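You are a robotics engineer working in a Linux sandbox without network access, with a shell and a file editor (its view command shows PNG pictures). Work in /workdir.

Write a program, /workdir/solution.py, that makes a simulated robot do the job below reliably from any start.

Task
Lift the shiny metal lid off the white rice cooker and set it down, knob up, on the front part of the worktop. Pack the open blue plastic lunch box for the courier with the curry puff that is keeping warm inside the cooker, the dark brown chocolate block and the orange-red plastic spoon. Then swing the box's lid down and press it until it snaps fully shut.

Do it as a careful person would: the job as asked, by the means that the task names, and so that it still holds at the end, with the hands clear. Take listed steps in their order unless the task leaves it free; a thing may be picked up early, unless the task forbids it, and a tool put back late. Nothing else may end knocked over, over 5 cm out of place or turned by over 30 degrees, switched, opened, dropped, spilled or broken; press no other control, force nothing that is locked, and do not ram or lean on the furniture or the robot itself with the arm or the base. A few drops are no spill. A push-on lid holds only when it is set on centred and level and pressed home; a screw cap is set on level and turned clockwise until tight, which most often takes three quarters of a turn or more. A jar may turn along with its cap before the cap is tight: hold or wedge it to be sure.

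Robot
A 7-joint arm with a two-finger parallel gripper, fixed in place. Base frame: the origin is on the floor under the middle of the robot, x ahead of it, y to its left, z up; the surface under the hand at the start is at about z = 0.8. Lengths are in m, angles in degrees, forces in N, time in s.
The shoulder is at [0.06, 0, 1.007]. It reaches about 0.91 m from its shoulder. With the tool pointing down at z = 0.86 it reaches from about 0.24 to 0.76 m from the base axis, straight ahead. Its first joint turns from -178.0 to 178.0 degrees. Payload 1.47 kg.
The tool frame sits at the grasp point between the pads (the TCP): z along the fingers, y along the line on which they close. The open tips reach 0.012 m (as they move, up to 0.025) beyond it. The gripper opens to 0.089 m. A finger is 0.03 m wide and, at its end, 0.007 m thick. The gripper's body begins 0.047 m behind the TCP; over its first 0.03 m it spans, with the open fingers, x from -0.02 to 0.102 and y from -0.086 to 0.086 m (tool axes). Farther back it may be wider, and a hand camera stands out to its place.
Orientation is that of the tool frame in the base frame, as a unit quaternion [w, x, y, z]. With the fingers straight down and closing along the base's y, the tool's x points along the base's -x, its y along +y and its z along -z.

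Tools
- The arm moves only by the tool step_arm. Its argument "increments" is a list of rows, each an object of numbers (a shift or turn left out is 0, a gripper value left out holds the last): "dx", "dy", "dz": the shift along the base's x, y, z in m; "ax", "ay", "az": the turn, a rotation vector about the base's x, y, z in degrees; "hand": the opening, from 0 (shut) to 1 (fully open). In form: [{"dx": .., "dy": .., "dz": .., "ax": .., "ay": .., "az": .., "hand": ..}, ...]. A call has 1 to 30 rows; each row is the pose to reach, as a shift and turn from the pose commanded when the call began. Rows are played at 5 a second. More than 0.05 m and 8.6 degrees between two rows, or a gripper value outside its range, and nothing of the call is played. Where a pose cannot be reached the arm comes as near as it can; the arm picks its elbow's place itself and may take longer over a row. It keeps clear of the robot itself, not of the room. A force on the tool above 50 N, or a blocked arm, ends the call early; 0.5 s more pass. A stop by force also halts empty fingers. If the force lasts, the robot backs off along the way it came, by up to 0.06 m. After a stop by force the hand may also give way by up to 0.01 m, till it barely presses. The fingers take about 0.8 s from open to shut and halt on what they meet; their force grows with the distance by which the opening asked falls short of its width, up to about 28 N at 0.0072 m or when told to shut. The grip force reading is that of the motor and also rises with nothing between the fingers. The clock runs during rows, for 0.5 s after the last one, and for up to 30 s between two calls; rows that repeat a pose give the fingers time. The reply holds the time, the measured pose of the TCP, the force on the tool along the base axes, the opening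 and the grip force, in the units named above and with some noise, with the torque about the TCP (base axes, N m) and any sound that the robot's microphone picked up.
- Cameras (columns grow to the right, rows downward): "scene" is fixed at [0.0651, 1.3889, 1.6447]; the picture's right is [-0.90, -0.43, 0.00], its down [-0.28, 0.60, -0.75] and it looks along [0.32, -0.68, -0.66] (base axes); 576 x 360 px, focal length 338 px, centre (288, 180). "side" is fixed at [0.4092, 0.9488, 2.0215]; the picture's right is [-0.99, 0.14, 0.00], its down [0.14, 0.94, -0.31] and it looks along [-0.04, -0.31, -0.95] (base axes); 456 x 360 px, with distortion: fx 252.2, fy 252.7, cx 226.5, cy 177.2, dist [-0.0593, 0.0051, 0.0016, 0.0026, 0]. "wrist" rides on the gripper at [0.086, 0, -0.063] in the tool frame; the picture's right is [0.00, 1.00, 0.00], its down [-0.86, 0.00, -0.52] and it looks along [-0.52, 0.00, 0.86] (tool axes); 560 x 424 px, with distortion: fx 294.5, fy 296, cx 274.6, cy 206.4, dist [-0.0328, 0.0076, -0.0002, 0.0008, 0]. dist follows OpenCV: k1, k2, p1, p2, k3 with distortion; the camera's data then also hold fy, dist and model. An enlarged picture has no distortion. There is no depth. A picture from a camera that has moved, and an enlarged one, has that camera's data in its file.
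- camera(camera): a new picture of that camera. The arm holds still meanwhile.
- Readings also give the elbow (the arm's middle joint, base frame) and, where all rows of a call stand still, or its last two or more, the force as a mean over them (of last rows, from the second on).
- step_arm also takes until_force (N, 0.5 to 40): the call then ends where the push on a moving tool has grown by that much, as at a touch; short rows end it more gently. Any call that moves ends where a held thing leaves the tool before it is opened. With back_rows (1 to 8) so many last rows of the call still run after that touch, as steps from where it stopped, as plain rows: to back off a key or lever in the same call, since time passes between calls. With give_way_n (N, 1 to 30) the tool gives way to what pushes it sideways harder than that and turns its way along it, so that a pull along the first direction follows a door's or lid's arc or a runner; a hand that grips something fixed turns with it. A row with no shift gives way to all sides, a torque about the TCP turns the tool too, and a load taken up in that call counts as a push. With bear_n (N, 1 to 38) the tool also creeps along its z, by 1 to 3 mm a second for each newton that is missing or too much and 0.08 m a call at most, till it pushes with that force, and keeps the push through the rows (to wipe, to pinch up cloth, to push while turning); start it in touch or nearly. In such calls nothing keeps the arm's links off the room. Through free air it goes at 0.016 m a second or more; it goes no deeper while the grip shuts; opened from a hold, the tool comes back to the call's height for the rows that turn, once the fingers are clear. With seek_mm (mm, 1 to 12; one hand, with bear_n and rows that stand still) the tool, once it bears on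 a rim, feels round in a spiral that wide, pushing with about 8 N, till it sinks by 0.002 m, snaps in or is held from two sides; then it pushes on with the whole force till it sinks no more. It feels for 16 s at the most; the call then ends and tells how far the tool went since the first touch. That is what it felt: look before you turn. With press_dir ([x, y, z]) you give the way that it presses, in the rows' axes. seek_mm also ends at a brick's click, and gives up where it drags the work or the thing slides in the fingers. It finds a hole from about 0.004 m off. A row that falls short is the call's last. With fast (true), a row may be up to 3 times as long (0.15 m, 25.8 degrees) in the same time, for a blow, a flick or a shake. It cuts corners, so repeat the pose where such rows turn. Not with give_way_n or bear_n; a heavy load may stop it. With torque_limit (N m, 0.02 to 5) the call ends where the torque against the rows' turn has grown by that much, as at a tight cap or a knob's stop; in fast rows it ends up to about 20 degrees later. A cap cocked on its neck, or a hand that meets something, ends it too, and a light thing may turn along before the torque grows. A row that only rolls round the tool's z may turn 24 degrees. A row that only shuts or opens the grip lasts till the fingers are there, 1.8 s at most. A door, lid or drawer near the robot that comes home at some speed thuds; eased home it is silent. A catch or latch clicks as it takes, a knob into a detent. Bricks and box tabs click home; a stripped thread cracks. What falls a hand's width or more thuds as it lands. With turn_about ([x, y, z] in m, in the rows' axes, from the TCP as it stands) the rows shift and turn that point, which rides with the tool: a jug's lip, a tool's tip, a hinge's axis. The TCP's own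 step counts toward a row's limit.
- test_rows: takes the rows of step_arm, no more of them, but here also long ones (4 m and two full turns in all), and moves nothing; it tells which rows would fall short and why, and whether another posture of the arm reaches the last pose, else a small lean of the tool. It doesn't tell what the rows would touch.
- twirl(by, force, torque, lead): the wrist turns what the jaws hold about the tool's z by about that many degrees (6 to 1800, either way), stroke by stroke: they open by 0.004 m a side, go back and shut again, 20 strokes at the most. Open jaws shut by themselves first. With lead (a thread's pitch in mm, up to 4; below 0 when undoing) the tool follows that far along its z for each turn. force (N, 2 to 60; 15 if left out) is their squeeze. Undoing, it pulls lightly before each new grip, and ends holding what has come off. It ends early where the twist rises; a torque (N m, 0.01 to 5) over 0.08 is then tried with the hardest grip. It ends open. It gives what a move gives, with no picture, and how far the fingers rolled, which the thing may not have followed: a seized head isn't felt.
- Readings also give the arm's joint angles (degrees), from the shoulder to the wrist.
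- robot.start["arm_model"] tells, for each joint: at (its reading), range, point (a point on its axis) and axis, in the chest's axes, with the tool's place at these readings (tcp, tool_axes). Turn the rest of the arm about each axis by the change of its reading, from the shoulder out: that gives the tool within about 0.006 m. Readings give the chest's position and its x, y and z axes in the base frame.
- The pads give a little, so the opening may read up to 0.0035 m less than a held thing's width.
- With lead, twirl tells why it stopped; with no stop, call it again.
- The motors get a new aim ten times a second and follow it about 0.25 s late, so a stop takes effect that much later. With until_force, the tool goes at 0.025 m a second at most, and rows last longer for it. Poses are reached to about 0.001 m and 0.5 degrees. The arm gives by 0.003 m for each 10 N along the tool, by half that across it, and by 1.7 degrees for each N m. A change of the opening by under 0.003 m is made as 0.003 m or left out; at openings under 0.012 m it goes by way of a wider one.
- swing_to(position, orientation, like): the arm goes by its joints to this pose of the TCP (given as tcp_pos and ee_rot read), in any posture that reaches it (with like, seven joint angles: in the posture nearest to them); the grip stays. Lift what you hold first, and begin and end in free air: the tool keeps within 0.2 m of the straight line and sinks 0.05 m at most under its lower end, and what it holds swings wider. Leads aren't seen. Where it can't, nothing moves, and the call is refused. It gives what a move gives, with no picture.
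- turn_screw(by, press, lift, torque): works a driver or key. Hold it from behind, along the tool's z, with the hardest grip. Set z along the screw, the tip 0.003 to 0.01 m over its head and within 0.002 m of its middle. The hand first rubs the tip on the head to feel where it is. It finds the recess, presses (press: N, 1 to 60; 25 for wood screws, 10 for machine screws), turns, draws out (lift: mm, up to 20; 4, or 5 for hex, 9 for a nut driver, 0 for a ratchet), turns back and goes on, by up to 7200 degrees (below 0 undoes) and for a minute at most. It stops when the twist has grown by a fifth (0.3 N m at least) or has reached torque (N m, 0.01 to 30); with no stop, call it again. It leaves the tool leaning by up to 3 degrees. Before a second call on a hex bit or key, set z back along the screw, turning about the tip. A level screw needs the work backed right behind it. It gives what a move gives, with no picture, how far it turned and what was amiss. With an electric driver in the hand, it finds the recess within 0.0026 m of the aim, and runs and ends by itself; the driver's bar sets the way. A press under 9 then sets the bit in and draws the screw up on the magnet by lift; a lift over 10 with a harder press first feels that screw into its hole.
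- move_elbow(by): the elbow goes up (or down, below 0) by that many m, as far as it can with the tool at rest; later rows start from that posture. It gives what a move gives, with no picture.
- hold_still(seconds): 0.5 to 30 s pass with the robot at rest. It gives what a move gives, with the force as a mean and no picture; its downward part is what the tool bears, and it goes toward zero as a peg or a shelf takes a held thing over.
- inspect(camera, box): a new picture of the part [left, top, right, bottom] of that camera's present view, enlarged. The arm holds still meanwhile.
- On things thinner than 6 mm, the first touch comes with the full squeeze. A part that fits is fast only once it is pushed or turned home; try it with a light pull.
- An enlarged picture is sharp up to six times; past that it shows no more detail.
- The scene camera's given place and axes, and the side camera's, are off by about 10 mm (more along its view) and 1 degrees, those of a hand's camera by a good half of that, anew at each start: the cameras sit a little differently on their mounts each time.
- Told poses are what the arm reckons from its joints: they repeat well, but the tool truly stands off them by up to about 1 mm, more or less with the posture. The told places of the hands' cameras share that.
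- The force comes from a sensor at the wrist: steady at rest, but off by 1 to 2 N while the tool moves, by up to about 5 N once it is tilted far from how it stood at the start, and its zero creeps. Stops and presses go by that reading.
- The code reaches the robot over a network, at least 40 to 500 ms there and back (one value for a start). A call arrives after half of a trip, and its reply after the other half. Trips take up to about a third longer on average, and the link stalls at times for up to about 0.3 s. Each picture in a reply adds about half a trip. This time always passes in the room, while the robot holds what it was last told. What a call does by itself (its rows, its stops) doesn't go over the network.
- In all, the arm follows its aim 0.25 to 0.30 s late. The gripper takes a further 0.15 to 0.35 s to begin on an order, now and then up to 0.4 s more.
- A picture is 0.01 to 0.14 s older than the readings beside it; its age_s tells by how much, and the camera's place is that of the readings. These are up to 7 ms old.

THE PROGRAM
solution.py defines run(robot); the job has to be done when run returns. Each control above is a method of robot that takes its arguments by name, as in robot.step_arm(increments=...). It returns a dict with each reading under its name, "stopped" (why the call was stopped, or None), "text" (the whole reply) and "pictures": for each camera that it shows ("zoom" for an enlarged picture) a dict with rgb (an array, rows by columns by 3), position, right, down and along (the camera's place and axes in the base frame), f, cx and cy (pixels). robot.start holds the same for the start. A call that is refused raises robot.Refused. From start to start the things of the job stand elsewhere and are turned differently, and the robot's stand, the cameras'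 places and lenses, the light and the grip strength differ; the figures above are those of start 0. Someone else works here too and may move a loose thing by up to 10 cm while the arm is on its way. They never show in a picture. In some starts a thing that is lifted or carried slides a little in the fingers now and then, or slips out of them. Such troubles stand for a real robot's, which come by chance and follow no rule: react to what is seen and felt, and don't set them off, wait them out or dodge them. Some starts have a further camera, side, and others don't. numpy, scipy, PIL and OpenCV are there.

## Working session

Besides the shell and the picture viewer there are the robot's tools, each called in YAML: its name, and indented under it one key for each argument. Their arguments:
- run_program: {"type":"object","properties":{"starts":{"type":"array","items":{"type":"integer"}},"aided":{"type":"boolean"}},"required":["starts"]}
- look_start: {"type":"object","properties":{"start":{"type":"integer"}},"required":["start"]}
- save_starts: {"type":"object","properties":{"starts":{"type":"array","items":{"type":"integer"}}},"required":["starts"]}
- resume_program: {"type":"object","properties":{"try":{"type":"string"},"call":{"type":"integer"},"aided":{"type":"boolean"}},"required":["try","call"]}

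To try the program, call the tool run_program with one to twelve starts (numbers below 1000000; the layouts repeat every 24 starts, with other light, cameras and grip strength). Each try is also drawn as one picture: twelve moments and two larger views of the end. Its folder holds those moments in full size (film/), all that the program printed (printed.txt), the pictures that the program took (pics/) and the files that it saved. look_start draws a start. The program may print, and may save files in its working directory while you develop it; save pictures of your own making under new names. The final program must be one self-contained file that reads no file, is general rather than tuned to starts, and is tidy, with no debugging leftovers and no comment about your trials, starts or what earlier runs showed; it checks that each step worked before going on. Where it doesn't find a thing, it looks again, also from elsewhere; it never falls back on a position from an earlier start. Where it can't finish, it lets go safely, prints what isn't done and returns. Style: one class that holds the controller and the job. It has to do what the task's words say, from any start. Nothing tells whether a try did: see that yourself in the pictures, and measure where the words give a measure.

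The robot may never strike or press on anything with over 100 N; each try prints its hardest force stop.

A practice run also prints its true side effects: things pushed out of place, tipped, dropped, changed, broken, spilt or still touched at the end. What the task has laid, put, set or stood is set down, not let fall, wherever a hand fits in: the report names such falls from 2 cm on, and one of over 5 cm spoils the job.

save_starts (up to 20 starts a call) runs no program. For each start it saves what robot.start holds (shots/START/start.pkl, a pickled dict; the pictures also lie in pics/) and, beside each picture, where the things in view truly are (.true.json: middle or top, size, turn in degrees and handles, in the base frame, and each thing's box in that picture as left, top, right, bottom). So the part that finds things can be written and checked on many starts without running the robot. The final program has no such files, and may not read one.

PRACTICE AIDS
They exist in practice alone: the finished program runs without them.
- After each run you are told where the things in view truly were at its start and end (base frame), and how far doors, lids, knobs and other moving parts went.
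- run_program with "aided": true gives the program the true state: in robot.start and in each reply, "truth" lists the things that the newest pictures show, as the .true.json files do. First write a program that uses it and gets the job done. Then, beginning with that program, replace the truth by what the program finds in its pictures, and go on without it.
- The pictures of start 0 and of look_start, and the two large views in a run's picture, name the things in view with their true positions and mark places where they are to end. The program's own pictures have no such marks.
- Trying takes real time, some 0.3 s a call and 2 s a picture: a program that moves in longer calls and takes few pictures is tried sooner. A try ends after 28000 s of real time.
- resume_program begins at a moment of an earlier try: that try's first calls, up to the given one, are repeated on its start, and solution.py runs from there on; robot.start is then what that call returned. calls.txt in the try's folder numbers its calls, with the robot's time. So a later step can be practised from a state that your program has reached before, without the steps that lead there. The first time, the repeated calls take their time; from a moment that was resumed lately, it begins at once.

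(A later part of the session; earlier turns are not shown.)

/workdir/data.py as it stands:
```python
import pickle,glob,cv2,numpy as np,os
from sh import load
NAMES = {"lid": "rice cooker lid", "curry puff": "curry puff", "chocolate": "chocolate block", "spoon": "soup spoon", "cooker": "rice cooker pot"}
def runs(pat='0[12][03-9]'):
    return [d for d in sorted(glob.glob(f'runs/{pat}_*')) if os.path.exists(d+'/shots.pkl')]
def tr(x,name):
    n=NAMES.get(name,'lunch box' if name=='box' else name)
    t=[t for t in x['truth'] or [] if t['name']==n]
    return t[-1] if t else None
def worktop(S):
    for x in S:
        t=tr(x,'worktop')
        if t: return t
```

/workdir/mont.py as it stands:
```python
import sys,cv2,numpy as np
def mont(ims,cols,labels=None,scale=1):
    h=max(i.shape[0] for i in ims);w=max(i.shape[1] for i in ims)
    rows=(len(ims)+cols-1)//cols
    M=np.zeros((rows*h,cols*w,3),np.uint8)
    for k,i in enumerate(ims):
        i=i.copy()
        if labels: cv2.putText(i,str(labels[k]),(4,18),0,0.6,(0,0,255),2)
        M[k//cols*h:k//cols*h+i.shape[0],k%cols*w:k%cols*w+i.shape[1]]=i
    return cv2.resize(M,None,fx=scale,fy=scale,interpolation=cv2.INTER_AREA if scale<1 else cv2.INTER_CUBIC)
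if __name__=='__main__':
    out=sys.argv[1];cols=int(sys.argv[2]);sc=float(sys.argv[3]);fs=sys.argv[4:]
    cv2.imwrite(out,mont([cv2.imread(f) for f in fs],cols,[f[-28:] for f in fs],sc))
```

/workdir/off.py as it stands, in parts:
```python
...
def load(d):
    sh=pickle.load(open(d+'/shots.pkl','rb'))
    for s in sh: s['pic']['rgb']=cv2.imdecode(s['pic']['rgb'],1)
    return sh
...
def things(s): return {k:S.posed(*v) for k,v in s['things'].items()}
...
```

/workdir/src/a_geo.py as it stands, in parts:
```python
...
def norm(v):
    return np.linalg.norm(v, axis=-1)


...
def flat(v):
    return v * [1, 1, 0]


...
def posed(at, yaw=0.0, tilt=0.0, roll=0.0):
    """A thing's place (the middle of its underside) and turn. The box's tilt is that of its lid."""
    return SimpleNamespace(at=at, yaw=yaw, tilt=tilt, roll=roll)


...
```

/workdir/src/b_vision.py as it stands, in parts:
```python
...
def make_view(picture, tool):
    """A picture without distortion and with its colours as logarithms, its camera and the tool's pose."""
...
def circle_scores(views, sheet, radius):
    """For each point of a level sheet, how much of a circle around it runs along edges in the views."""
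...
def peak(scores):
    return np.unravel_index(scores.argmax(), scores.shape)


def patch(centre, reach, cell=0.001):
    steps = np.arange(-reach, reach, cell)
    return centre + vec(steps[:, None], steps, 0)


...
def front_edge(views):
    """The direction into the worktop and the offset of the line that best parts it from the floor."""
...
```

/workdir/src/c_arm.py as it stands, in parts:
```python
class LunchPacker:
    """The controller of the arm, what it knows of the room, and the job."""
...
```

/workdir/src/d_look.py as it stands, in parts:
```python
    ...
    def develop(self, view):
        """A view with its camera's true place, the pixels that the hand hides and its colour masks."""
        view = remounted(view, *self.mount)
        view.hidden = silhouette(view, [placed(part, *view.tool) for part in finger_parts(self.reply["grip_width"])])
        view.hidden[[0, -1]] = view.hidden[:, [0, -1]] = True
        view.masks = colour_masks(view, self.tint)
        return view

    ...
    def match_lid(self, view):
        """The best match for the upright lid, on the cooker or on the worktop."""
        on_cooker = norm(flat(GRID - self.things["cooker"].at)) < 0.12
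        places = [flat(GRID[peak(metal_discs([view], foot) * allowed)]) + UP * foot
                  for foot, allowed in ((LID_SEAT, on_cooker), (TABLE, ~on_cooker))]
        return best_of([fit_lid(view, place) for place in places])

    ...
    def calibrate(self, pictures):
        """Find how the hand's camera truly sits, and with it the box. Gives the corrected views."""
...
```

```bash
cd /workdir && cat src/c_arm.py; cat src/y_dev.py; cat build.sh; cat ed.py
```

```text
class LunchPacker:
    """The controller of the arm, what it knows of the room, and the job."""

    def __init__(self, robot):
        self.robot = robot
        self.things, self.last_places, self.failed_grasps, self.load = {}, {}, defaultdict(list), None
        self.mount, self.tint = [np.zeros(3), np.zeros(3)], None
        self.inward = self.edge = self.open_end = self.room = self.headroom = self.way_back = None
        self.survey_turns = cycle(np.array([0, 25, -20, 50]) * DEG)
        self.opening, self.has_knocked = robot.start["grip_width"], False
        self.note(robot.start)
        model = robot.start["arm_model"]
        points, axes = np.array(model["point"]), np.array(model["axis"])
        hand = np.array(model["tcp"]) - points[5]
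        self.shoulder = points[1] + robot.start["chest position"]
        self.upper_arm, self.forearm = norm(points[3] - points[1]), norm(points[5] - points[3])
        self.upper_arm_bend = np.arccos(unit(points[3] - points[1]) @ axes[2])
        self.forearm_bend = np.arccos(unit(points[5] - points[3]) @ axes[4])
        camera = robot.start["pictures"]["wrist"]
        self.pictures = [make_view(camera, (self.pos, self.rot))]
        self.camera_place = (camera["position"] - self.pos) @ self.rot
        self.camera_axis = camera["along"] @ self.rot
        self.hand_length = hand @ axes[6]
        self.wrist_offset = norm(hand - self.hand_length * axes[6])

    # ------------------------------------------------------------ moving

    def note(self, reply):
        self.reply = reply
        self.pos = np.array(reply["tcp_pos"])
        self.rot = Rotation.from_quat(np.roll(reply["ee_rot"], -1)).as_matrix()

    def follow(self, poses, pace=0.035, **guards):
        """Move through the poses in even rows. False if the arm was stopped on the way."""
        start, rows, (pos, rot) = [(self.pos, self.rot)], [], (self.pos, self.rot)
        for goal, goal_rot in poses:
            twist = Rotation.from_matrix(goal_rot @ rot.T).as_rotvec()
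            count = int(max(norm(goal - pos) / pace, norm(twist) / (7 * DEG))) + 1
            rows += [(pos + (goal - pos) * k / count, turn(twist * k / count) @ rot)
                     for k in range(1, count + 1)]
            pos, rot = goal, goal_rot
        for first in range(0, len(rows), 22):
            increments = []
            for pos, rot in rows[first:first + 22]:
                twist = Rotation.from_matrix(rot @ self.rot.T).as_rotvec(degrees=True)
                values = np.r_[pos - self.pos, twist].tolist()
                increments.append(dict(zip(("dx", "dy", "dz", "ax", "ay", "az"), values)))
            self.note(self.robot.step_arm(increments=increments + increments[-1:], **guards))
            if self.reply["stopped"]:
                reached = np.argmin([norm(pos - self.pos) + 0.1 * np.abs(rot - self.rot).max() for pos, rot in rows])
                self.way_back = (start + rows[:reached])[:-4:-1]
                return False
        return True

    def go(self, *poses, pace=0.035):
        """Move through free air, and slowly once the arm has met something there."""
        if not self.follow(poses, pace / 2 if self.has_knocked else pace):
            reason = self.reply["stopped"]
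            self.has_knocked |= "left the tool" not in reason
            if "blocked" in reason:
                self.follow(self.way_back, 0.02)
            raise RuntimeError(reason)
        if norm(self.pos - poses[-1][0]) > 0.008:
            raise RuntimeError("the arm fell short of its aim")

    def shift(self, step, pace=0.035):
        self.go((self.pos + step, self.rot), pace=pace)

    def touch(self, goal, rot, force, pace=0.005):
        """Creep toward the goal. True if the tool met something on the way."""
        return not self.follow([(goal, rot)], pace, until_force=force)

    def grip(self, opening, **options):
        row = {"hand": float(np.clip(opening / FULL_OPENING, 0, 1))}
        self.note(self.robot.step_arm(increments=[row] * 4, **options))
        self.opening = opening

    def squeeze(self, width, force=5.6, stiffness=1450):
        """Close on soft food of about this width until it is held with about this force."""
        opening = width
        for _ in range(5):
            if self.opening - opening < 0.8 * SMALLEST_GRIP_STEP:
                self.grip(self.opening + 1.5 * SMALLEST_GRIP_STEP)
            self.grip(min(opening, self.opening - SMALLEST_GRIP_STEP))
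            self.note(self.robot.hold_still(seconds=0.5))
            lacking = force - self.reply["grasp_force"]
            opening = self.opening - lacking / stiffness
            if lacking < 1.3 or opening < width - 0.014:
                return

    def swing(self, pos, rot):
        """Go to a pose by the joints and arrive with the elbow up; failing that, go straight."""
        quaternion = np.roll(Rotation.from_matrix(rot).as_quat(), 1)
        try:
            self.note(self.robot.swing_to(position=pos.tolist(), orientation=quaternion.tolist(),
                                          like=(self.posture(pos, rot).joints / DEG).tolist()))
        except self.robot.Refused:
            self.follow([(pos, rot)])
        if self.reply["stopped"]:
            raise RuntimeError(self.reply["stopped"])

    def polar(self, pos, rot, wrist_angle):
        """A pose as radius, bearing, yaw and lean, all seen from the shoulder."""
        out = flat(pos - self.shoulder)
        lean, yaw = lean_and_yaw(spin(-azimuth(out)) @ rot)
        return np.array([norm(out), azimuth(out), wrap(yaw + wrist_angle) - wrist_angle, lean[0], lean[1]])

    def travel(self, pos, rot):
        """Go to a pose by the clearest route, and a low one if the hand carries something."""
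        start = self.polar(self.pos, self.rot, self.reply["joint angles"][6] * DEG)
        goal = self.polar(pos, rot, self.posture(pos, rot).joints[6])
        radii = [np.inf] + [radius for radius in (0.5, 0.42, 0.34, 0.28) if radius < max(start[0], goal[0]) - 0.03]
        poses = min((self.plan_route(start, goal, radius, pos[2]) for radius in radii),
                    key=lambda route: route.cost).poses
        legs = np.array_split(np.arange(len(poses)), len(poses) // 16 + 1)
        for leg in legs:
            self.go(*(poses[k] for k in leg))
            if self.load:
                self.check_load()
            if abs(self.reply["joint angles"][2]) > (10 if leg is legs[-1] and not self.load else 28):
                self.swing(*poses[leg[-1]])

    # ---------------------------------------------------------- planning

    def posture(self, pos, rot):
        """With the elbow up: the wrist's place, the forearm's way and the joint angles."""
        axis, forearm = rot[..., 2], unit(flat(pos - self.shoulder))
        for _ in range(6):
            across = unit(forearm - dot(forearm, axis)[..., None] * axis)
            wrist = pos - self.hand_length * axis - self.wrist_offset * across - self.shoulder
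            span = norm(wrist)
            slope = np.arcsin(wrist[..., 2] / span)
            rise = slope - corner_angle(span, self.forearm, self.upper_arm) - self.forearm_bend
            forearm = unit(flat(wrist)) * np.cos(rise)[..., None] + UP * np.sin(rise)[..., None]
        stoop = np.pi / 2 - slope - corner_angle(span, self.upper_arm, self.forearm) - self.upper_arm_bend
        left = unit(np.cross(UP, forearm))
        joints = [azimuth(wrist), stoop, 0 * stoop, np.pi / 2 - rise - stoop,
                  np.arctan2(dot(axis, left), dot(axis, np.cross(left, forearm))), np.arccos(dot(forearm, axis)),
                  np.arctan2(-dot(across, rot[..., 1]), dot(across, rot[..., 0]))]
        return SimpleNamespace(wrist=wrist + self.shoulder, forearm=forearm, joints=np.array(joints))

    def strain(self, pos, rot):
        """A cost for poses near the ends of the arm's reach or of its wrist's ranges."""
        arm = self.posture(pos, rot)
        wrist, (bend, roll) = arm.wrist - self.shoulder, arm.joints[5:] / DEG
        ahead = dot(wrist, unit(flat(pos - self.shoulder)))
        return (shortfall(0.035, self.upper_arm + self.forearm - norm(wrist)) + shortfall(0.125, ahead)
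                + excess(22, bend) ** 2 / 20 + excess(np.abs(roll), 152) ** 2 / 2)

    def distances(self, name, points):
        """Signed distances from points to one of the known things."""
        thing = self.things[name]
        local = into(thing, points)
        if name == "box":
            taper = np.clip((BOX_RIM - local[..., 2:]) / (BOX_RIM - BOX_FLOOR), 0, 1) * 0.011
            outer = prism_distance(local, BOX_HALF - taper, 0, BOX_RIM, 0.02)
            inner = prism_distance(local, BOX_HALF - taper - 0.003, -1, 2, 0.02)
            on_flap = (local - HINGE) @ flap_axes(thing.tilt) + flat(HINGE)
            flap = np.maximum(prism_distance(on_flap, BOX_HALF, 0, FLAP_DEPTH, 0.02),
                              -prism_distance(on_flap, BOX_HALF - 0.009, -1, FLAP_DEPTH - 0.009, 0.02))
            return np.minimum(np.maximum(outer, -inner), flap)
        if name == "cooker":
            body = np.minimum(cylinder_distance(local, COOKER_RADIUS, 0, POT_RIM),
                              cylinder_distance(local, LEVER_REACH, 0, LEVER_TOP))
            return np.maximum(body, np.minimum(POT_RADIUS - norm(flat(local)), local[..., 2] - POT_FLOOR + 0.02))
        if name == "lid":
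            return np.minimum(cylinder_distance(local, LID_RADIUS, 0, thing.at[2] + 0.02),
                              cylinder_distance(local, 0.04, 0, thing.at[2] + LID_HEIGHT))
        size = SIZES[name]
        return prism_distance(local, size[:2] / 2, 0, thing.at[2] + size[2], size[1] / 3)

    def crowding(self, points, margin, ignore=None):
        """A cost for each set of points that comes near known things, clutter or the robot's foot."""
        low, high = points.reshape(-1, 3).min(axis=0), points.reshape(-1, 3).max(axis=0)
        foot = cylinder_distance(points - flat(self.shoulder), 0.08, 0, self.shoulder[2] + 0.06)
        cost = shortfall(0.02, foot.min(axis=-1))
        cost += 0.1 * shortfall(0.02, on_map(self.headroom, points).min(axis=-1))
        for name, thing in self.things.items():
            apart = norm(flat(np.clip(thing.at, low, high) - thing.at))
            if name != ignore and apart < (0.22 if name in ("box", "cooker", "lid") else 0.1):
                cost += shortfall(margin, self.distances(name, points).min(axis=-1))
        return cost

    def pose_cost(self, pos, rot, points, margin, ignore=None):
        """The cost of a tool pose for the joints, for these points on the hand and for the forearm."""
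        arm = self.posture(pos, rot)
        side = unit(np.cross(UP, arm.forearm))
        underside = np.stack([arm.wrist - arm.forearm * back + side * out - UP * (0.06 - abs(out) / 3)
                              for back in (0, 0.06, 0.12, 0.18) for out in (-0.08, 0, 0.08)], axis=-2)
        body = np.concatenate([placed(points, pos, rot), underside], axis=-2)
        return self.crowding(body, margin, ignore) + self.strain(pos, rot)

    def approach_cost(self, pos, rot, away, points, margin, ignore):
        """The cost of coming down to a hover that lies away from the pose, and on to the pose."""
        way = np.stack([pos + away * share for share in (0, 0.2, 0.45, 0.7, 1)] + [pos + away + UP * 0.05])
        return self.pose_cost(way, np.broadcast_to(rot, way.shape + (3,)), points, margin, ignore).max(axis=0)

    def plan_route(self, start, goal, radius, end_height):
        """Poses that draw in to the radius, swing across and reach out, no higher than they must."""
        corners = [start] + [np.r_[min(end[0], radius), end[1:]] for end in (start, goal)] + [goal]
        states = [start]
        for a, b in zip(corners, corners[1:]):
            lengths = np.abs(b - a) * [1, max(a[0], b[0]), 0.23, 0.25, 0.25]
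            length = max(norm(lengths[:2]), norm(lengths[2:]) + 0.23 * abs(b[1] - a[1]))
            states += list(np.linspace(a, b, int(np.ceil(length / 0.026 - 0.02)) + 1)[1:])
        reach, bearing, yaw, lean_x, lean_y = np.array(states + [goal]).T
        rot = spin(bearing) @ turn(vec(lean_x, lean_y, 0)) @ attitude(yaw)
        heights = np.sort(np.r_[self.pos[2], end_height, TABLE + np.geomspace(0.085, 0.42, 22)])
        pos = flat(self.shoulder) + (heading(bearing) * reach[:, None])[:, None] + UP * heights[:, None]
        rots = np.broadcast_to(rot[:, None], pos.shape + (3,))
        points = outline(self.reply["grip_width"], self.load)
        low_parts = placed(points[points[:, 2] > 0], pos, rots)
        lowest = low_parts[..., 2].min(axis=-1)
        cost = (self.pose_cost(pos, rots, points[points[:, 2] <= 0], 0.026) + 0.3
                + self.crowding(low_parts, 0.014 if self.load else 0.03))
        if self.load:
            over_edge = excess(0.03, self.depth(pos + apply(rots, self.load.foot)))
            cost += shortfall(BOX_RIM + 0.012, lowest) + 40 * (lowest - TABLE) + 150 * over_edge
        else:
            cost += 60 * excess(TABLE + 0.1, lowest)
        levels, total = cheapest_profile(cost, heights, *np.searchsorted(heights, [self.pos[2], end_height]))
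        poses = [(pos[k, level], rot[k]) for k, level in enumerate(levels)]
        return SimpleNamespace(poses=poses + [(vec(*pos[-1, 0, :2], end_height), rot[-1])], cost=total)

    def plan_grasp(self, name):
        """The best tool pose at which to close on an item, and the width to expect."""
        thing, style = self.things[name], GRASPS[name]
        options = []
        for yaw, width in grip_lines(name, thing):
            points = hand_points(width + style.spare)

            def pose(skew, lean, roll, along, yaw=yaw, width=width):
                pitch = np.copysign(np.interp(np.abs(lean), (0, 1), style.pitch), lean)
                return grip_pose(name, thing, attitude(yaw + skew, pitch, roll), width, along)

            def cost(skew, lean, roll, along, pose=pose, points=points):
                pos, rot = pose(skew, lean, roll, along)
                return (self.approach_cost(pos, rot, -rot[..., 2] * HOVER, points, 0.012, name)
                        + 10 * (skew / style.skew) ** 2 + 15 * (roll / style.roll) ** 2 + 6 * lean ** 2
                        + 1e4 * (along - style.along[1]) ** 2)

            bounds = [(-style.skew, style.skew), (-1, 1), (-style.roll, style.roll), style.along[::2]]
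            best, value = search(cost, bounds)
            failures = sum(np.cos(yaw - failed) > 0.9 for failed in self.failed_grasps[name])
            rank = value + 200 * width + 20 * failures
            options.append(SimpleNamespace(pose=pose(*best), width=width, cost=value, rank=rank))
        return min(options, key=lambda option: option.rank)

    def plan_knob_grasp(self):
        """The grasp on the lid's knob that leans so as to reach the best spot for the lid."""
        lid, width = self.things["lid"], 2 * KNOB_RADIUS
        swings = np.array([0, -20, 20, -45, 45]) * DEG
        options = []
        for pitch in (20, 34, 6):
            rot = attitude(azimuth(lid.at - self.shoulder) + swings, pitch * DEG)
            pos = grip_pose("lid", lid, rot, width)[0]
            costs = self.approach_cost(pos, rot, -rot[..., 2] * HOVER, hand_points(0.07), 0.012, "lid")
            costs += self.strain(pos + UP * 0.06, rot) + 3 * np.abs(swings) + abs(pitch - 20) / 5
            pose = pos[costs.argmin()], rot[costs.argmin()]
            spot = self.plan_lid_spot(as_load("lid", lid, pose, width))
            options.append(SimpleNamespace(pose=pose, width=width, cost=costs.min() + spot.cost))
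        return min(options, key=lambda option: option.cost)

    def plan_packing(self, name):
        """The best tool pose at which to let the held item go in the box, and the item's place."""
        box, load = self.things["box"], self.load
        slots, points = np.array(SLOTS[name]), outline(load.width + RELEASE_SPARE * 0.8, load)

        def pose(x, y, yaw):
            rot = spin(box.yaw + yaw) @ load.rot
            return out_of(box, vec(x, y, BOX_FLOOR)) - apply(rot, load.foot), rot

        def cost(x, y, yaw):
            pos, rot = pose(x, y, yaw)
            local = into(box, placed(load.points, pos, rot))
            total = shortfall(0.007, -prism_distance(local, BOX_INNER, -1, 2, 0.015).max(axis=-1))
            if name != "spoon":
                total += 0.3 * shortfall(0, SPOON_LANE - local[..., 1].max(axis=-1))
            return (total + self.approach_cost(pos, rot, UP * HOVER, points, 0.005, name)
                    + 150 * norm(np.c_[x, y][:, None] - slots).min(axis=-1))

        found = [search(cost, [(-0.07, 0.07), (-0.04, 0.04), (yaw - np.pi / 2, yaw + np.pi / 2)])
                 for yaw in (0, np.pi)]
        (x, y, yaw), value = min(found, key=lambda option: option[1])
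        place = posed(out_of(box, [x, y, BOX_FLOOR]), box.yaw + yaw)
        return SimpleNamespace(pose=pose(x, y, yaw), place=place, cost=value)

    def plan_lid_spot(self, load):
        """The roomiest spot in the front part of the worktop at which the lid can be set down."""
        cooker = self.things["cooker"].at
        off_middle, aside = np.abs(self.depth(GRID) - LID_DEPTH), (cooker - GRID) @ self.open_end
        usable = (self.room > LID_RADIUS - 0.01) & (off_middle < 0.125) & (aside < 0.17)
        if not usable.any():
            raise RuntimeError("no free spot for the lid")
        spots = GRID[usable]
        cost = (shortfall(0.01, self.room - LID_RADIUS) + 120 * excess(0.04, self.room - LID_RADIUS)
                + 20 * off_middle + 450 * excess(off_middle, 0.056)
                + 450 * excess(aside, 0.11) + 30 * excess(-aside, 0.4))[usable]
        gaps = [norm(flat(spots - cooker)) - COOKER_RADIUS]
        for name in self.things.keys() - {"lid", "cooker"}:
            heights = [0.005, 0.04, 0.13, 0.17] if name == "box" else [0.005]
            gaps.append(self.distances(name, spots[:, None] + vec(0, 0, heights)).min(axis=-1))
        for gap in gaps:
            cost += shortfall(0.018, gap - LID_RADIUS) + 120 * excess(0.08, gap - LID_RADIUS)
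        swing = np.repeat(np.array([0, -20, 20, -45, 45]) * DEG, len(spots))
        spots, cost = np.tile(spots, (5, 1)), np.tile(cost, 5) + 3 * np.abs(swing)
        rot = spin(azimuth(spots - self.shoulder) + swing) @ load.rot
        pos = spots - apply(rot, load.foot)
        cost += self.strain(pos, rot) + self.strain(pos + UP * HOVER, rot)
        best = np.argsort(cost)[np.unique(np.geomspace(1, len(cost), 400).astype(int)) - 1]
        cost = cost[best] + self.approach_cost(pos[best], rot[best], UP * HOVER, hand_points(0.06), 0.02, "lid")
        best = best[cost.argmin()]
        return SimpleNamespace(pose=(pos[best], rot[best]), cost=cost.min(), place=posed(spots[best]))

    def plan_swing(self):
        """Tool poses that put the shut fingers behind the box's lid and walk it down."""
        box = self.things["box"]
        angles = np.r_[box.tilt, np.linspace(box.tilt, 12 * DEG, 14)]
        gaps = np.r_[0.034, np.full(14, 0.006)]
        tips = HINGE + apply(flap_axes(angles), vec(0, -0.115, FLAP_DEPTH + gaps))
        points = hand_points(0)

        def poses(x, yaw, pitch, roll):
            rot = attitude(yaw + azimuth(box.at - self.shoulder), pitch, roll)
            return out_of(box, tips + vec(x, 0, 0)[..., None, :]) - tip_reach(0) * rot[..., None, :, 2], rot

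        def cost(x, yaw, pitch, roll):
            pos, rot = poses(x, yaw, pitch, roll)
            total = 40 * (pitch ** 2 + roll ** 2) + 1500 * x ** 2 + 6 * np.sin(azimuth(rot[..., 0]) - box.yaw) ** 2
            for k in (0, 4, 8, 14):
                total += self.pose_cost(pos[:, k], rot, points, 0.02, "box")
                body = into(box, placed(points[points[:, 2] < -0.02], pos[:, k], rot))
                on_flap = (body - HINGE) @ flap_axes(angles[k]) + flat(HINGE)
                total += shortfall(0.008, prism_distance(on_flap, BOX_HALF, 0, FLAP_DEPTH).min(axis=-1))
            return total + self.strain(pos[:, 0] + UP * 0.08, rot)

        found = [search(cost, [(-0.06, 0.06), (yaw - np.pi / 2, yaw + np.pi / 2), (-0.45, 0.45), (-0.45, 0.45)])
                 for yaw in (-np.pi / 2, np.pi / 2)]
        best, value = min(found, key=lambda option: option[1])
        pos, rot = poses(*best)
        return SimpleNamespace(way=pos, rot=rot, cost=value)

    def plan_press(self):
        """The tool pose at which the shut fingers rest over the catch of the shut box."""
        tip = out_of(self.things["box"], [0, -0.052, HINGE[2] + FLAP_DEPTH])

        def pose(yaw, pitch, roll):
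            rot = attitude(yaw, pitch, roll)
            return flat(tip - tip_reach(0) * rot[..., 2]) + vec(0, 0, tip[2] + lowest_tip(rot, 0)), rot

        def cost(yaw, pitch, roll):
            return (self.approach_cost(*pose(yaw, pitch, roll), UP * 0.04, hand_points(0), 0.02, "box")
                    + 100 * (pitch ** 2 + roll ** 2) + np.abs(wrap(yaw - azimuth(self.rot[:, 0]))))

        return pose(*search(cost, [(-np.pi, np.pi), (-0.4, 0.4), (-0.4, 0.4)])[0])

    def plan_view(self, target, distance, slant=12 * DEG):
        """A tool pose from which the hand's camera looks down on the target, clear of the fingers."""
        bearing = azimuth(target - self.shoulder)

        def pose(yaw, pitch, roll):
            rot = attitude(bearing + yaw, pitch, roll)
            sight = apply(rot, turn([0, slant, 0]) @ self.camera_axis)
            return target - sight * distance - apply(rot, self.camera_place), rot, sight

        def cost(yaw, pitch, roll):
            pos, rot, sight = pose(yaw, pitch, roll)
            return (self.pose_cost(pos, rot, outline(FULL_OPENING, self.load), 0.035)
                    + 200 * (1 + sight[..., 2]) + np.abs(yaw) + 10 * roll ** 2)

        best, value = search(cost, [(-2.2, 2.2), (-10 * DEG, 50 * DEG), (-0.4, 0.4)], 15)
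        return SimpleNamespace(pose=pose(*best)[:2], cost=value)


import pickle, time, traceback
class Dev(LunchPacker):
    def __init__(self, robot):
        self.shots = []; self.log = open('log.txt', 'w'); self.t0 = time.process_time(); self.costs = []; self.tag = 'survey'
        super().__init__(robot)
        self.keep('start', robot.start)
    def say(self, *a):
        print(*a, file=self.log, flush=True)
    def recover(self):
        self.say('RECOVER', traceback.format_exc().strip().split('\n')[-1][:150]); super().recover()
    def note(self, reply):
        super().note(reply)
        extra = [l for l in reply['text'].split('\n') if l.startswith('heard')]
        self.say(f"  t{reply['clock']:.0f}", reply['tcp_pos'], 'F', reply['force'], 'w', reply['grip_width'], reply['grasp_force'], [int(j) for j in reply['joint angles']], (reply['stopped'] or '').replace('the force on the tool changed by as much as was asked', 'touch').split('; the commanded')[0], *extra)
    def keep(self, tag, r):
        pic = dict(r['pictures']['wrist']); pic['rgb'] = cv2.imencode('.png', pic['rgb'])[1]
        things = {k: (t.at, t.yaw, t.tilt, t.roll) for k, t in self.things.items()}
        self.shots.append(dict(tag=tag, cam='wrist', pic=pic, truth=r.get('truth'), pos=self.pos, rot=self.rot, width=self.reply['grip_width'], load=self.load and vars(self.load), things=things, clock=self.reply['clock']))
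        self.say('PIC', len(self.shots) - 1, tag)
    def take_picture(self):
        r = self.robot.camera(camera='wrist'); self.keep(self.tag, r)
        return make_view(r['pictures']['wrist'], (self.pos, self.rot))
    def find_cooker(self, views):
        super().find_cooker(views); self.tag = 'overview'
    def look_around(self, *a):
        self.tag = 'survey'; return super().look_around(*a)
    def spot(self, name, view=None):
        self.tag = 'spot ' + name; old = self.things.get(name); t0 = time.process_time()
        ok = super().spot(name, view); t = self.things.get(name)
        if ok: self.say('SEEN', name, np.round(t.at, 4), round(t.yaw / DEG), round(t.tilt / DEG), f'score {t.score:.2f} shown {t.shown:.2f}', old and ('MOVED' if has_moved(old, t, 0.012, 12 * DEG) else '') + f' d {norm(t.at - old.at) * 1000:.0f}', f'{time.process_time() - t0:.1f}s')
        else: self.say('UNSEEN', name)
        return ok
    def box_is_in_place(self):
        self.tag = 'check box'; ok = super().box_is_in_place(); self.say('BOX', 'ok' if ok else 'MOVED'); return ok
    def survey(self):
        super().survey()
        self.say('SURVEY', np.round(self.mount[0] * 1000, 1), np.round(self.mount[1] / DEG, 2), self.tint, round(azimuth(self.inward) / DEG), self.edge, {k: (np.round(t.at, 3).tolist(), round(t.yaw / DEG)) for k, t in self.things.items()})
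        pickle.dump((self.room, self.headroom, self.inward, self.edge), open('maps.pkl', 'wb'))
    def travel(self, pos, rot):
        t = time.process_time(); super().travel(pos, rot); self.say(f'TRAVEL {time.process_time() - t:.1f}s', self.load and self.load.name)
    def run(self):
        try: super().run()
        finally:
            pickle.dump(self.shots, open('shots.pkl', 'wb'))
            print(' '.join(self.costs), f"cpu {time.process_time() - self.t0:.0f} t {self.reply['clock']:.0f}")

def _wrap(name):
    def f(self, *a):
        t = time.process_time(); p = getattr(LunchPacker, name)(self, *a)
        rot = p.rot if hasattr(p, 'rot') else p.pose[1]; pos = p.way[0] if hasattr(p, 'way') else p.pose[0]
        s = self.polar(pos, rot, self.posture(pos, rot).joints[6])
        a = [x for x in a if isinstance(x, str)]
        self.say('PLAN', name, *a, f'cost {p.cost:.1f}', np.round(pos, 3), 'r %.2f' % s[0], 'yaw,lean', np.round(s[2:] / DEG), f'{time.process_time() - t:.1f}s')
        if name != 'plan_view' and (name != 'plan_lid_spot' or self.load): self.costs.append(f"{name[5:7]}{(a[0][:2] if a else '')}={p.cost:.0f}")
        return p
    return f
for _n in ('plan_grasp', 'plan_knob_grasp', 'plan_packing', 'plan_lid_spot', 'plan_swing', 'plan_view'):
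    setattr(Dev, _n, _wrap(_n))

def run(robot):
    Dev(robot).run()
#!/bin/bash
# usage: build.sh truth|dev|final
cd /workdir/src
case $1 in
truth) cat a_geo.py c_arm.py e_job.py x_truth.py > ../solution.py;;
dev) cat a_geo.py b_vision.py c_arm.py d_look.py e_job.py y_dev.py > ../solution.py;;
final) cat a_geo.py b_vision.py c_arm.py d_look.py e_job.py z_run.py > ../solution.py;;
esac
python3 -m py_compile ../solution.py
def sub(f,a,b):
    f='/workdir/src/'+f; s=open(f).read(); assert s.count(a)==1,(f,a,s.count(a)); open(f,'w').write(s.replace(a,b))
```

```bash
cd /workdir && python3 -c "
from PIL import Image
import glob
fs=['020','025','032','034','045','049']
ims=[Image.open(f'runs/039_start159/pics/{f}_wrist.png') for f in fs]
W,H=ims[0].size
o=Image.new('RGB',(W*3,H*2))
for i,m in enumerate(ims): o.paste(m,((i%3)*W,(i//3)*H))
o.save('v/a.png')
"
```

```text
(no output)
```

View /workdir/v/a.png

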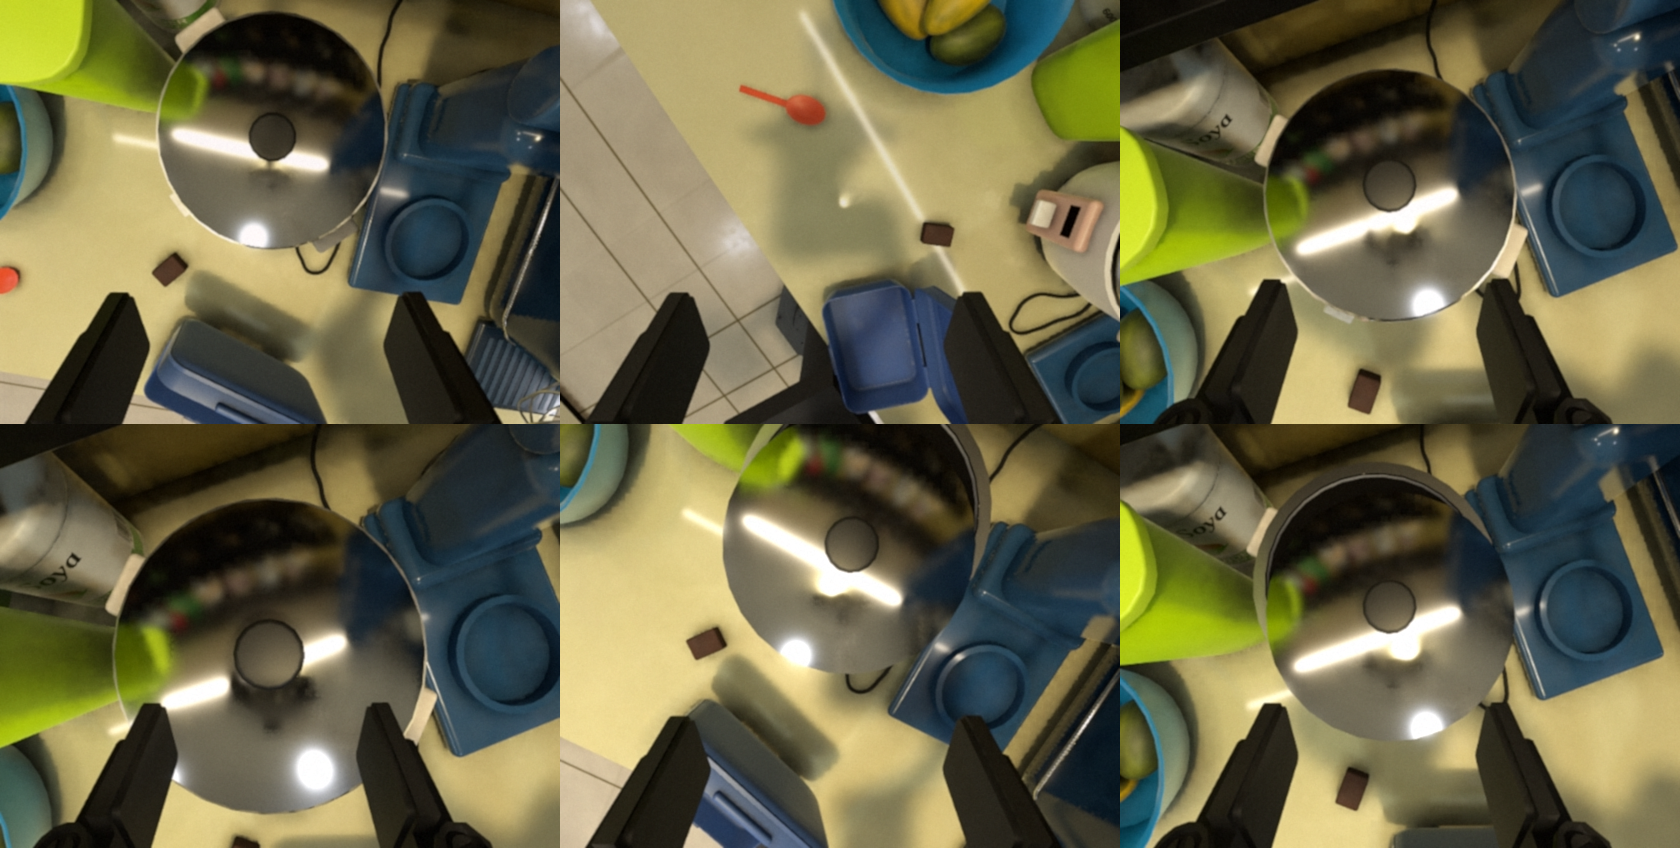

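```bash
cd /workdir && cp solution.py final_57ffd47b.py && cp -r src src_57ffd47b && ./build.sh dev && cat rep.sh && cat t_lid.py && cat off.py
```

```text
#!/bin/bash
# usage: rep.sh NNN  -> unusual log lines
for d in runs/$1*; do echo == $d $(tail -1 $d/printed.txt | cut -c1-150); grep -E "UNSEEN|MOVED|RECOVER|stopped|thud" $d/log.txt | grep -v -E "touch$|touch heard: click" | cut -c1-${2:-160}; done
import sys,glob,pickle,numpy as np, solution as S, vlib
from scipy import ndimage
def fits(view,near):
    out=[]
    for rise in np.arange(-3,16,3)/1000:
        sheet=S.patch(near+S.UP*rise,S.LID_RADIUS+0.04)
        knob=S.circle_scores([view],sheet+S.UP*(S.LID_HEIGHT-0.002),S.KNOB_RADIUS-0.0015)
        rim=ndimage.maximum_filter(S.circle_scores([view],sheet+S.UP*S.LID_RIM,S.LID_RADIUS),7)
        b=S.peak((knob+0.5*rim)*(S.norm(sheet-near)<0.04))
        out.append(f'{knob[b]:.2f}/{rim[b]:.2f}')
    return ' '.join(out)
for d in sys.argv[1:]:
    d='runs/'+d
    sh=pickle.load(open(d+'/shots.pkl','rb'))
    V=vlib.views(d)[1]
    n=0
    for i,s in enumerate(sh):
        if s['tag']=='spot lid':
            t=sh[min(i+1,len(sh)-1)]['things'].get('lid')
            if t is None: continue
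            print(d[5:],i,round(t[0][2],3),fits(V[i],t[0])); n+=1
            if n>6: break
# offline packer from a saved run
import pickle,numpy as np,cv2,solution as S
START=pickle.load(open('shots/0/start.pkl','rb'))
class R: start=START; Refused=KeyError
def load(d):
    sh=pickle.load(open(d+'/shots.pkl','rb'))
    for s in sh: s['pic']['rgb']=cv2.imdecode(s['pic']['rgb'],1)
    return sh
def view(s): return S.make_view(s['pic'],(s['pos'],s['rot']))
def things(s): return {k:S.posed(*v) for k,v in s['things'].items()}
def packer(d,calibrate=True):
    sh=load(d); l=S.LunchPacker(R); l.sh=sh
    l.room,l.headroom,l.inward,l.edge=pickle.load(open(d+'/maps.pkl','rb'))[:4]
    if calibrate: l.views=l.calibrate([view(s) for s in sh if s['tag'] in('start','survey')])
    return l
def kitchen(l,p):
    c=l.things['cooker'].at; d=p-c
    return np.array([0.69+d@l.inward,0.295+d@np.cross(S.UP,l.inward)])
```

run_program:
  starts: [159]

```text
start 159: the program ran to its end; ended at 288 s after 124 calls; force stops 0; side effects: none; picture: runs/040_start159/film.png
truly, at the start (base frame, m): rice cooker lid middle [0.69, 0.295, 0.982], turned -135.0 degrees; worktop top [0.4, 0.63, 0.8], turned 180.0 degrees; lunch box top [0.3, 0.306, 0.804], turned -109.0 degrees; chocolate block middle [0.474, 0.411, 0.81], turned 140.0 degrees; soup spoon middle [0.379, 0.699, 0.803], turned -50.0 degrees; lunch box lid middle [0.406, 0.269, 0.91], turned to 105.0 degrees (shut 0.0, open 105.0); lunch box middle [0.3, 0.306, 0.821], turned -109.0 degrees; mixer whisk middle [0.547, 0.05, 1.078], turned to -0.0 degrees (shut 0.0, open 360.0)
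truly, at the end (base frame, m): rice cooker lid middle [0.351, 0.533, 0.828], turned -8.0 degrees; worktop top [0.4, 0.63, 0.8], turned 180.0 degrees; lunch box top [0.301, 0.307, 0.804], turned -109.0 degrees; chocolate block middle [0.298, 0.362, 0.814], turned 43.0 degrees; soup spoon middle [0.316, 0.299, 0.807], turned -101.0 degrees; lunch box lid middle [0.298, 0.308, 0.867], turned to -0.0 degrees (shut 0.0, open 105.0); lunch box middle [0.301, 0.307, 0.821], turned -109.0 degrees; cook lever middle [0.598, 0.387, 0.871], turned to -0.0 degrees (shut 0.0, open 16.0); mixer whisk middle [0.547, 0.05, 1.078], turned to -0.0 degrees (shut 0.0, open 360.0)
truly, parts that move: lunch box lid turns from 0 (shut) to 105 (open) degrees: 105 at the start, -0 to 105 on the way, -0 at the end; mixer whisk turns from 0 (shut) to 360 (open) degrees: -0 at the start, -0 to -0 on the way, -0 at the end; water temperature dial turns from 0 (shut) to 240 (open) degrees: 0 at the start, 0 to 0 on the way, 0 at the end; dispenser tap turns from 0 (shut) to 60 (open) degrees: 0 at the start, 0 to 0 on the way, 0 at the end; mixer head turns from 0 (shut) to 52 (open) degrees: 52 at the start, 52 to 52 on the way, 52 at the end; cook lever turns from 0 (shut) to 16 (open) degrees: -0 at the start, -0 to -0 on the way, -0 at the end; cutlery unit top drawer slides from 0 (shut) to 380 (open) mm: 0 at the start, 0 to 0 on the way, 0 at the end; pot cupboard right door turns from 0 (shut) to 92 (open) degrees: 0 at the start, 0 to 0 on the way, 0 at the end
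The lunch box is packed and shut.
kn=26 li=20 grcu=23 pacu=1 grch=0 pach=0 grsp=50 pasp=8 sw=0 cpu 37 t 288
```

```bash
cd /workdir && md5sum solution.py final_57ffd47b.py && ls runs | tail -3 && ./rep.sh 040 && grep -n -E "PLAN|SEEN|RECOVER" runs/040_start159/log.txt | head -30; cat runs/039_start159/pics/049_wrist.json; cat vlib.py
```

```text
2ef1dc37fe53c95ea0b55bddb0f6ad37  solution.py
57ffd47b4888181fdb2174b9b636a64b  final_57ffd47b.py
039_start165
039_start166
040_start159
== runs/040_start159 kn=26 li=20 grcu=23 pacu=1 grch=0 pach=0 grsp=50 pasp=8 sw=0 cpu 37 t 288
15:PLAN plan_view cost 0.3 [0.62  0.284 1.146] r 0.63 yaw,lean [-16.  -6. -19.] 0.1s
21:SEEN lid [0.692 0.295 0.954] 0 0 score 1.05 shown 1.00 None 0.3s
22:PLAN plan_view cost 0.1 [0.37  0.55  1.161] r 0.63 yaw,lean [ -2.  -1. -20.] 0.1s
29:PLAN plan_lid_spot cost 18.1 [0.349 0.532 0.856] r 0.61 yaw,lean [  0.  -0. -20.] 0.4s
30:PLAN plan_lid_spot cost 20.4 [0.352 0.529 0.857] r 0.60 yaw,lean [ 45.  24. -24.] 0.4s
31:PLAN plan_lid_spot cost 18.1 [0.35  0.534 0.854] r 0.61 yaw,lean [ 0.  0. -6.] 0.3s
32:PLAN plan_knob_grasp cost 25.6 [0.686 0.297 1.011] r 0.69 yaw,lean [-45. -24. -24.] 1.1s
39:SEEN lid [0.69  0.295 0.954] 0 0 score 1.00 shown 1.00  d 2 0.3s
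42:SEEN lid [0.692 0.295 0.954] 0 0 score 0.98 shown 1.00  d 2 0.3s
47:PLAN plan_lid_spot cost 20.4 [0.352 0.529 0.856] r 0.60 yaw,lean [ 45.  24. -24.] 0.4s
57:PLAN plan_view cost 0.0 [0.322 0.482 0.973] r 0.55 yaw,lean [ -0.   0. -19.] 0.1s
61:SEEN lid [0.351 0.536 0.8  ] 0 0 score 1.03 shown 1.00  d 1 0.3s
62:PLAN plan_view cost 0.4 [0.631 0.294 1.084] r 0.64 yaw,lean [-27.  -9. -17.] 0.1s
68:SEEN curry puff [0.6884 0.2854 0.842 ] 180 0 score 0.87 shown 1.00 None 0.1s
69:PLAN plan_grasp curry puff cost 22.5 [0.691 0.288 0.873] r 0.69 yaw,lean [-25. -10.  -9.] 3.0s
74:SEEN curry puff [0.6887 0.2857 0.842 ] 180 0 score 0.89 shown 1.00  d 0 0.1s
77:SEEN curry puff [0.6879 0.2856 0.842 ] 180 0 score 0.89 shown 1.00  d 1 0.1s
84:PLAN plan_packing curry puff cost 0.6 [0.272 0.274 0.835] r 0.35 yaw,lean [-150.   -2.   13.] 2.1s
95:PLAN plan_grasp chocolate cost 0.4 [0.477 0.414 0.828] r 0.59 yaw,lean [ 6. -1.  8.] 5.9s
102:SEEN chocolate [0.4751 0.4119 0.8   ] 140 0 score 0.94 shown 1.00  d 0 0.1s
105:SEEN chocolate [0.4754 0.4119 0.8   ] 140 0 score 0.94 shown 1.00  d 0 0.1s
109:PLAN plan_packing chocolate cost 0.0 [0.299 0.358 0.833] r 0.43 yaw,lean [-103.    7.   -2.] 2.2s
120:PLAN plan_grasp spoon cost 49.9 [0.378 0.696 0.83 ] r 0.76 yaw,lean [ 55.  21. -19.] 3.6s
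127:SEEN spoon [0.3797 0.699  0.8   ] 310 0 score 0.96 shown 1.00  d 1 0.1s
130:SEEN spoon [0.3794 0.699  0.8   ] 309 0 score 0.97 shown 0.79  d 0 0.1s
134:PLAN plan_packing spoon cost 7.9 [0.321 0.296 0.835] r 0.39 yaw,lean [ 14.   3. -28.] 2.4s
147:PLAN plan_view cost 0.0 [0.263 0.262 1.043] r 0.33 yaw,lean [  0.  -0. -19.] 0.1s
152:SEEN box [0.3011 0.3058 0.8   ] 251 105 score 0.98 shown 0.79  d 2 0.1s
153:SEEN curry puff [0.271  0.2732 0.804 ] 87 0 score 0.88 shown 1.00  d 4 0.1s
154:SEEN chocolate [0.2976 0.3615 0.804 ] 403 0 score 0.95 shown 0.97  d 1 0.0s
{"position": [0.6297, 0.3026, 1.2082], "right": [-0.3251, -0.9457, -0.0035], "down": [-0.9445, 0.3249, -0.0481], "along": [0.0467, -0.0124, -0.9988], "f": 294.5, "cx": 274.6, "cy": 206.4, "fy": 296.0, "dist": [-0.0328, 0.0076, -0.0002, 0.0008, 0], "model": "radial", "age_s": 0.052}import data,cv2,numpy as np,sys,pickle,time
from mont import mont
exec(''.join(open(f'src/{n}.py').read() for n in('a_geo','b_vision','c_arm','d_look','e_job')))
def bare():
    l=LunchPacker.__new__(LunchPacker); l.shoulder=np.array([0.06,0,1.007]); l.things={}; l.reply={'grip_width':0.089}; l.load=None
    l.mount=[np.zeros(3),np.zeros(3)]; return l
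def views(d):
    S=[s for s in data.load(d) if s['cam']=='wrist']
    vs=[make_view(s['pic'],(s['pos'],s['rot'])) for s in S]
    for v,s in zip(vs,S): v.s=s
    sv=[v for v in vs if v.s['tag'] in('survey','start')]
    if len(sv)<3: return None,[]
    l=bare(); l.sv=l.calibrate(sv); l.inward,l.edge=front_edge(l.sv); out=[]
    for v in vs:
        l.reply={'grip_width':v.s['width']}; out.append(l.develop(v))
    c=[true_thing(s,'lid') for s in S if true_thing(s,'lid')] or [posed(s['things']['cooker'][0]) for s in S if 'cooker' in s['things']][-1:]
    l.things['cooker']=c[0]
    return l,out
def bgr(v): return v.rgb.clip(0,255).astype(np.uint8)[...,::-1].copy()
def true_thing(s,name):
    t=data.tr(s,name)
    if not t: return None
    th=posed(vec(*t.get('centre',t.get('top'))[:2],TABLE if name=='box' else t['foot_top_z'][0]),t['yaw']*DEG,0.0); th.ttilt=t.get('tilt',0)
    if name=='box':
        fl=data.tr(s,'lunch box lid'); th.tilt=fl['now']*DEG if fl else FLAP_OPEN
    return th
def draw(M,v,parts,col):
    m=silhouette(v,parts); M[m&~grown(m,-1)]=col
```

```bash
cd /workdir && cat > offpics.py <<'EOF'
# offline packer from the pictures of a run of the final build
import glob,json,numpy as np,cv2,solution as S,off
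cam0=off.START['pictures']['wrist']; l0=S.LunchPacker(off.R)
A0=l0.rot.T@np.column_stack([cam0[a] for a in('right','down','along')]); P0=l0.camera_place
def view(f):
    p=json.load(open(f)); p['rgb']=cv2.imread(f[:-5]+'.png')[...,::-1].copy()
    ax=np.column_stack([p[a] for a in('right','down','along')]); rot=ax@A0.T
    u,_,vt=np.linalg.svd(rot); rot=u@vt
    v=S.make_view(p,(np.array(p['position'])-rot@P0,rot)); v.name=f.split('/')[-1][:3]; return v
def packer(d):
    vs=[view(f) for f in sorted(glob.glob(d+'/pics/*_wrist.json'))]
    l=S.LunchPacker(off.R); l.views=l.calibrate(vs[:6]); l.inward,l.edge=S.front_edge(l.views); l.all=vs
    return l
EOF
cat > t_askew.py <<'EOF'
import offpics,solution as S,numpy as np
from scipy import ndimage
l=offpics.packer('runs/039_start159')
l.things['cooker']=S.posed(np.array([0.692,0.295,0.954]))
for v in l.all[6:24]:
    v=l.develop(v); m=l.match_lid(v)
    near=m.at*[1,1,0]+S.UP*S.LID_SEAT; out=[]
    for rise in np.arange(0,25,3)/1000:
        sheet=S.patch(near+S.UP*rise,S.LID_RADIUS+0.04)
        knob=S.circle_scores([v],sheet+S.UP*(S.LID_HEIGHT-0.002),S.KNOB_RADIUS-0.0015)
        rim=ndimage.maximum_filter(S.circle_scores([v],sheet+S.UP*S.LID_RIM,S.LID_RADIUS),7)
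        b=S.peak((knob+0.5*rim)*(S.norm(S.flat(sheet-near))<0.04))
        out.append(f'{knob[b]:.2f}/{rim[b]:.2f}')
    print(v.name,np.round(v.eye,3),np.round(m.at,3),round(m.score,2),' '.join(out))
EOF
python3 t_askew.py
```

```text
020 [0.684 0.296 1.231] [0.691 0.295 0.954] 1.03 0.83/0.84 0.84/0.82 0.84/0.73 0.83/0.58 0.79/0.46 0.73/0.35 0.64/0.29 0.54/0.27 0.45/0.28
025 [0.406 0.603 1.247] [0.077 0.355 0.8  ] 0.35 0.00/0.03 0.00/0.03 -0.00/0.03 -0.00/0.03 0.00/0.02 0.00/0.02 0.00/0.02 -0.00/0.02 0.00/0.01
032 [0.667 0.302 1.2  ] [0.69  0.295 0.954] 1.0 0.80/0.88 0.76/0.80 0.73/0.70 0.69/0.47 0.62/0.37 0.53/0.28 0.43/0.28 0.42/0.25 0.41/0.17
034 [0.694 0.292 1.154] [0.692 0.295 0.954] 1.01 0.81/0.81 0.77/0.82 0.68/0.57 0.57/0.43 0.49/0.42 0.41/0.46 0.44/0.42 0.44/0.38 0.42/0.39
045 [0.635 0.293 1.21 ] [0.658 0.293 0.96 ] 0.98 0.81/0.39 0.81/0.52 0.79/0.66 0.77/0.62 0.76/0.47 0.74/0.41 0.69/0.32 0.61/0.18 0.52/0.13
049 [0.634 0.299 1.206] [0.586 0.297 0.96 ] 0.43 0.37/0.29 0.36/0.32 0.35/0.34 0.34/0.32 0.34/0.29 0.33/0.25 0.32/0.23 0.31/0.22 0.31/0.18
053 [0.663 0.296 1.217] [0.661 0.293 0.96 ] 1.05 0.79/0.40 0.83/0.50 0.84/0.65 0.83/0.60 0.83/0.46 0.80/0.43 0.75/0.39 0.65/0.39 0.56/0.31
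057 [0.637 0.3   1.206] [0.588 0.297 0.96 ] 0.45 0.38/0.30 0.37/0.33 0.36/0.35 0.35/0.34 0.34/0.28 0.34/0.26 0.34/0.26 0.33/0.24 0.33/0.19
061 [0.659 0.289 1.217] [0.661 0.293 0.96 ] 1.03 0.78/0.37 0.81/0.50 0.83/0.66 0.83/0.60 0.83/0.47 0.80/0.42 0.74/0.35 0.66/0.27 0.54/0.23
065 [0.637 0.299 1.206] [0.587 0.297 0.96 ] 0.45 0.38/0.28 0.37/0.33 0.36/0.33 0.35/0.33 0.35/0.31 0.35/0.26 0.35/0.23 0.35/0.20 0.34/0.16
069 [0.66  0.289 1.217] [0.661 0.293 0.96 ] 1.03 0.76/0.39 0.81/0.50 0.82/0.64 0.83/0.60 0.83/0.48 0.80/0.42 0.74/0.36 0.66/0.32 0.53/0.30
073 [0.636 0.299 1.205] [0.587 0.296 0.96 ] 0.46 0.38/0.29 0.37/0.32 0.37/0.34 0.36/0.34 0.35/0.29 0.35/0.26 0.34/0.24 0.33/0.23 0.33/0.17
077 [0.66  0.289 1.217] [0.661 0.293 0.96 ] 1.03 0.78/0.37 0.81/0.51 0.83/0.64 0.83/0.60 0.83/0.46 0.80/0.42 0.74/0.36 0.64/0.34 0.52/0.29
081 [0.636 0.3   1.206] [0.587 0.298 0.96 ] 0.45 0.37/0.30 0.37/0.33 0.36/0.34 0.35/0.34 0.34/0.31 0.34/0.27 0.33/0.25 0.32/0.23 0.31/0.20
084 [0.66  0.289 1.216] [0.661 0.293 0.96 ] 1.03 0.77/0.35 0.81/0.50 0.83/0.64 0.84/0.61 0.84/0.47 0.80/0.43 0.74/0.38 0.65/0.34 0.55/0.24
089 [0.636 0.301 1.206] [0.587 0.298 0.96 ] 0.45 0.37/0.30 0.37/0.32 0.36/0.35 0.35/0.33 0.35/0.29 0.34/0.26 0.33/0.24 0.32/0.22 0.31/0.20
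093 [0.659 0.289 1.217] [0.661 0.293 0.96 ] 1.02 0.78/0.37 0.80/0.47 0.81/0.64 0.82/0.59 0.82/0.47 0.80/0.43 0.75/0.38 0.67/0.29 0.55/0.28
097 [0.637 0.299 1.206] [0.587 0.297 0.96 ] 0.45 0.38/0.30 0.37/0.33 0.36/0.34 0.35/0.33 0.34/0.31 0.34/0.26 0.34/0.24 0.33/0.19 0.32/0.18
```

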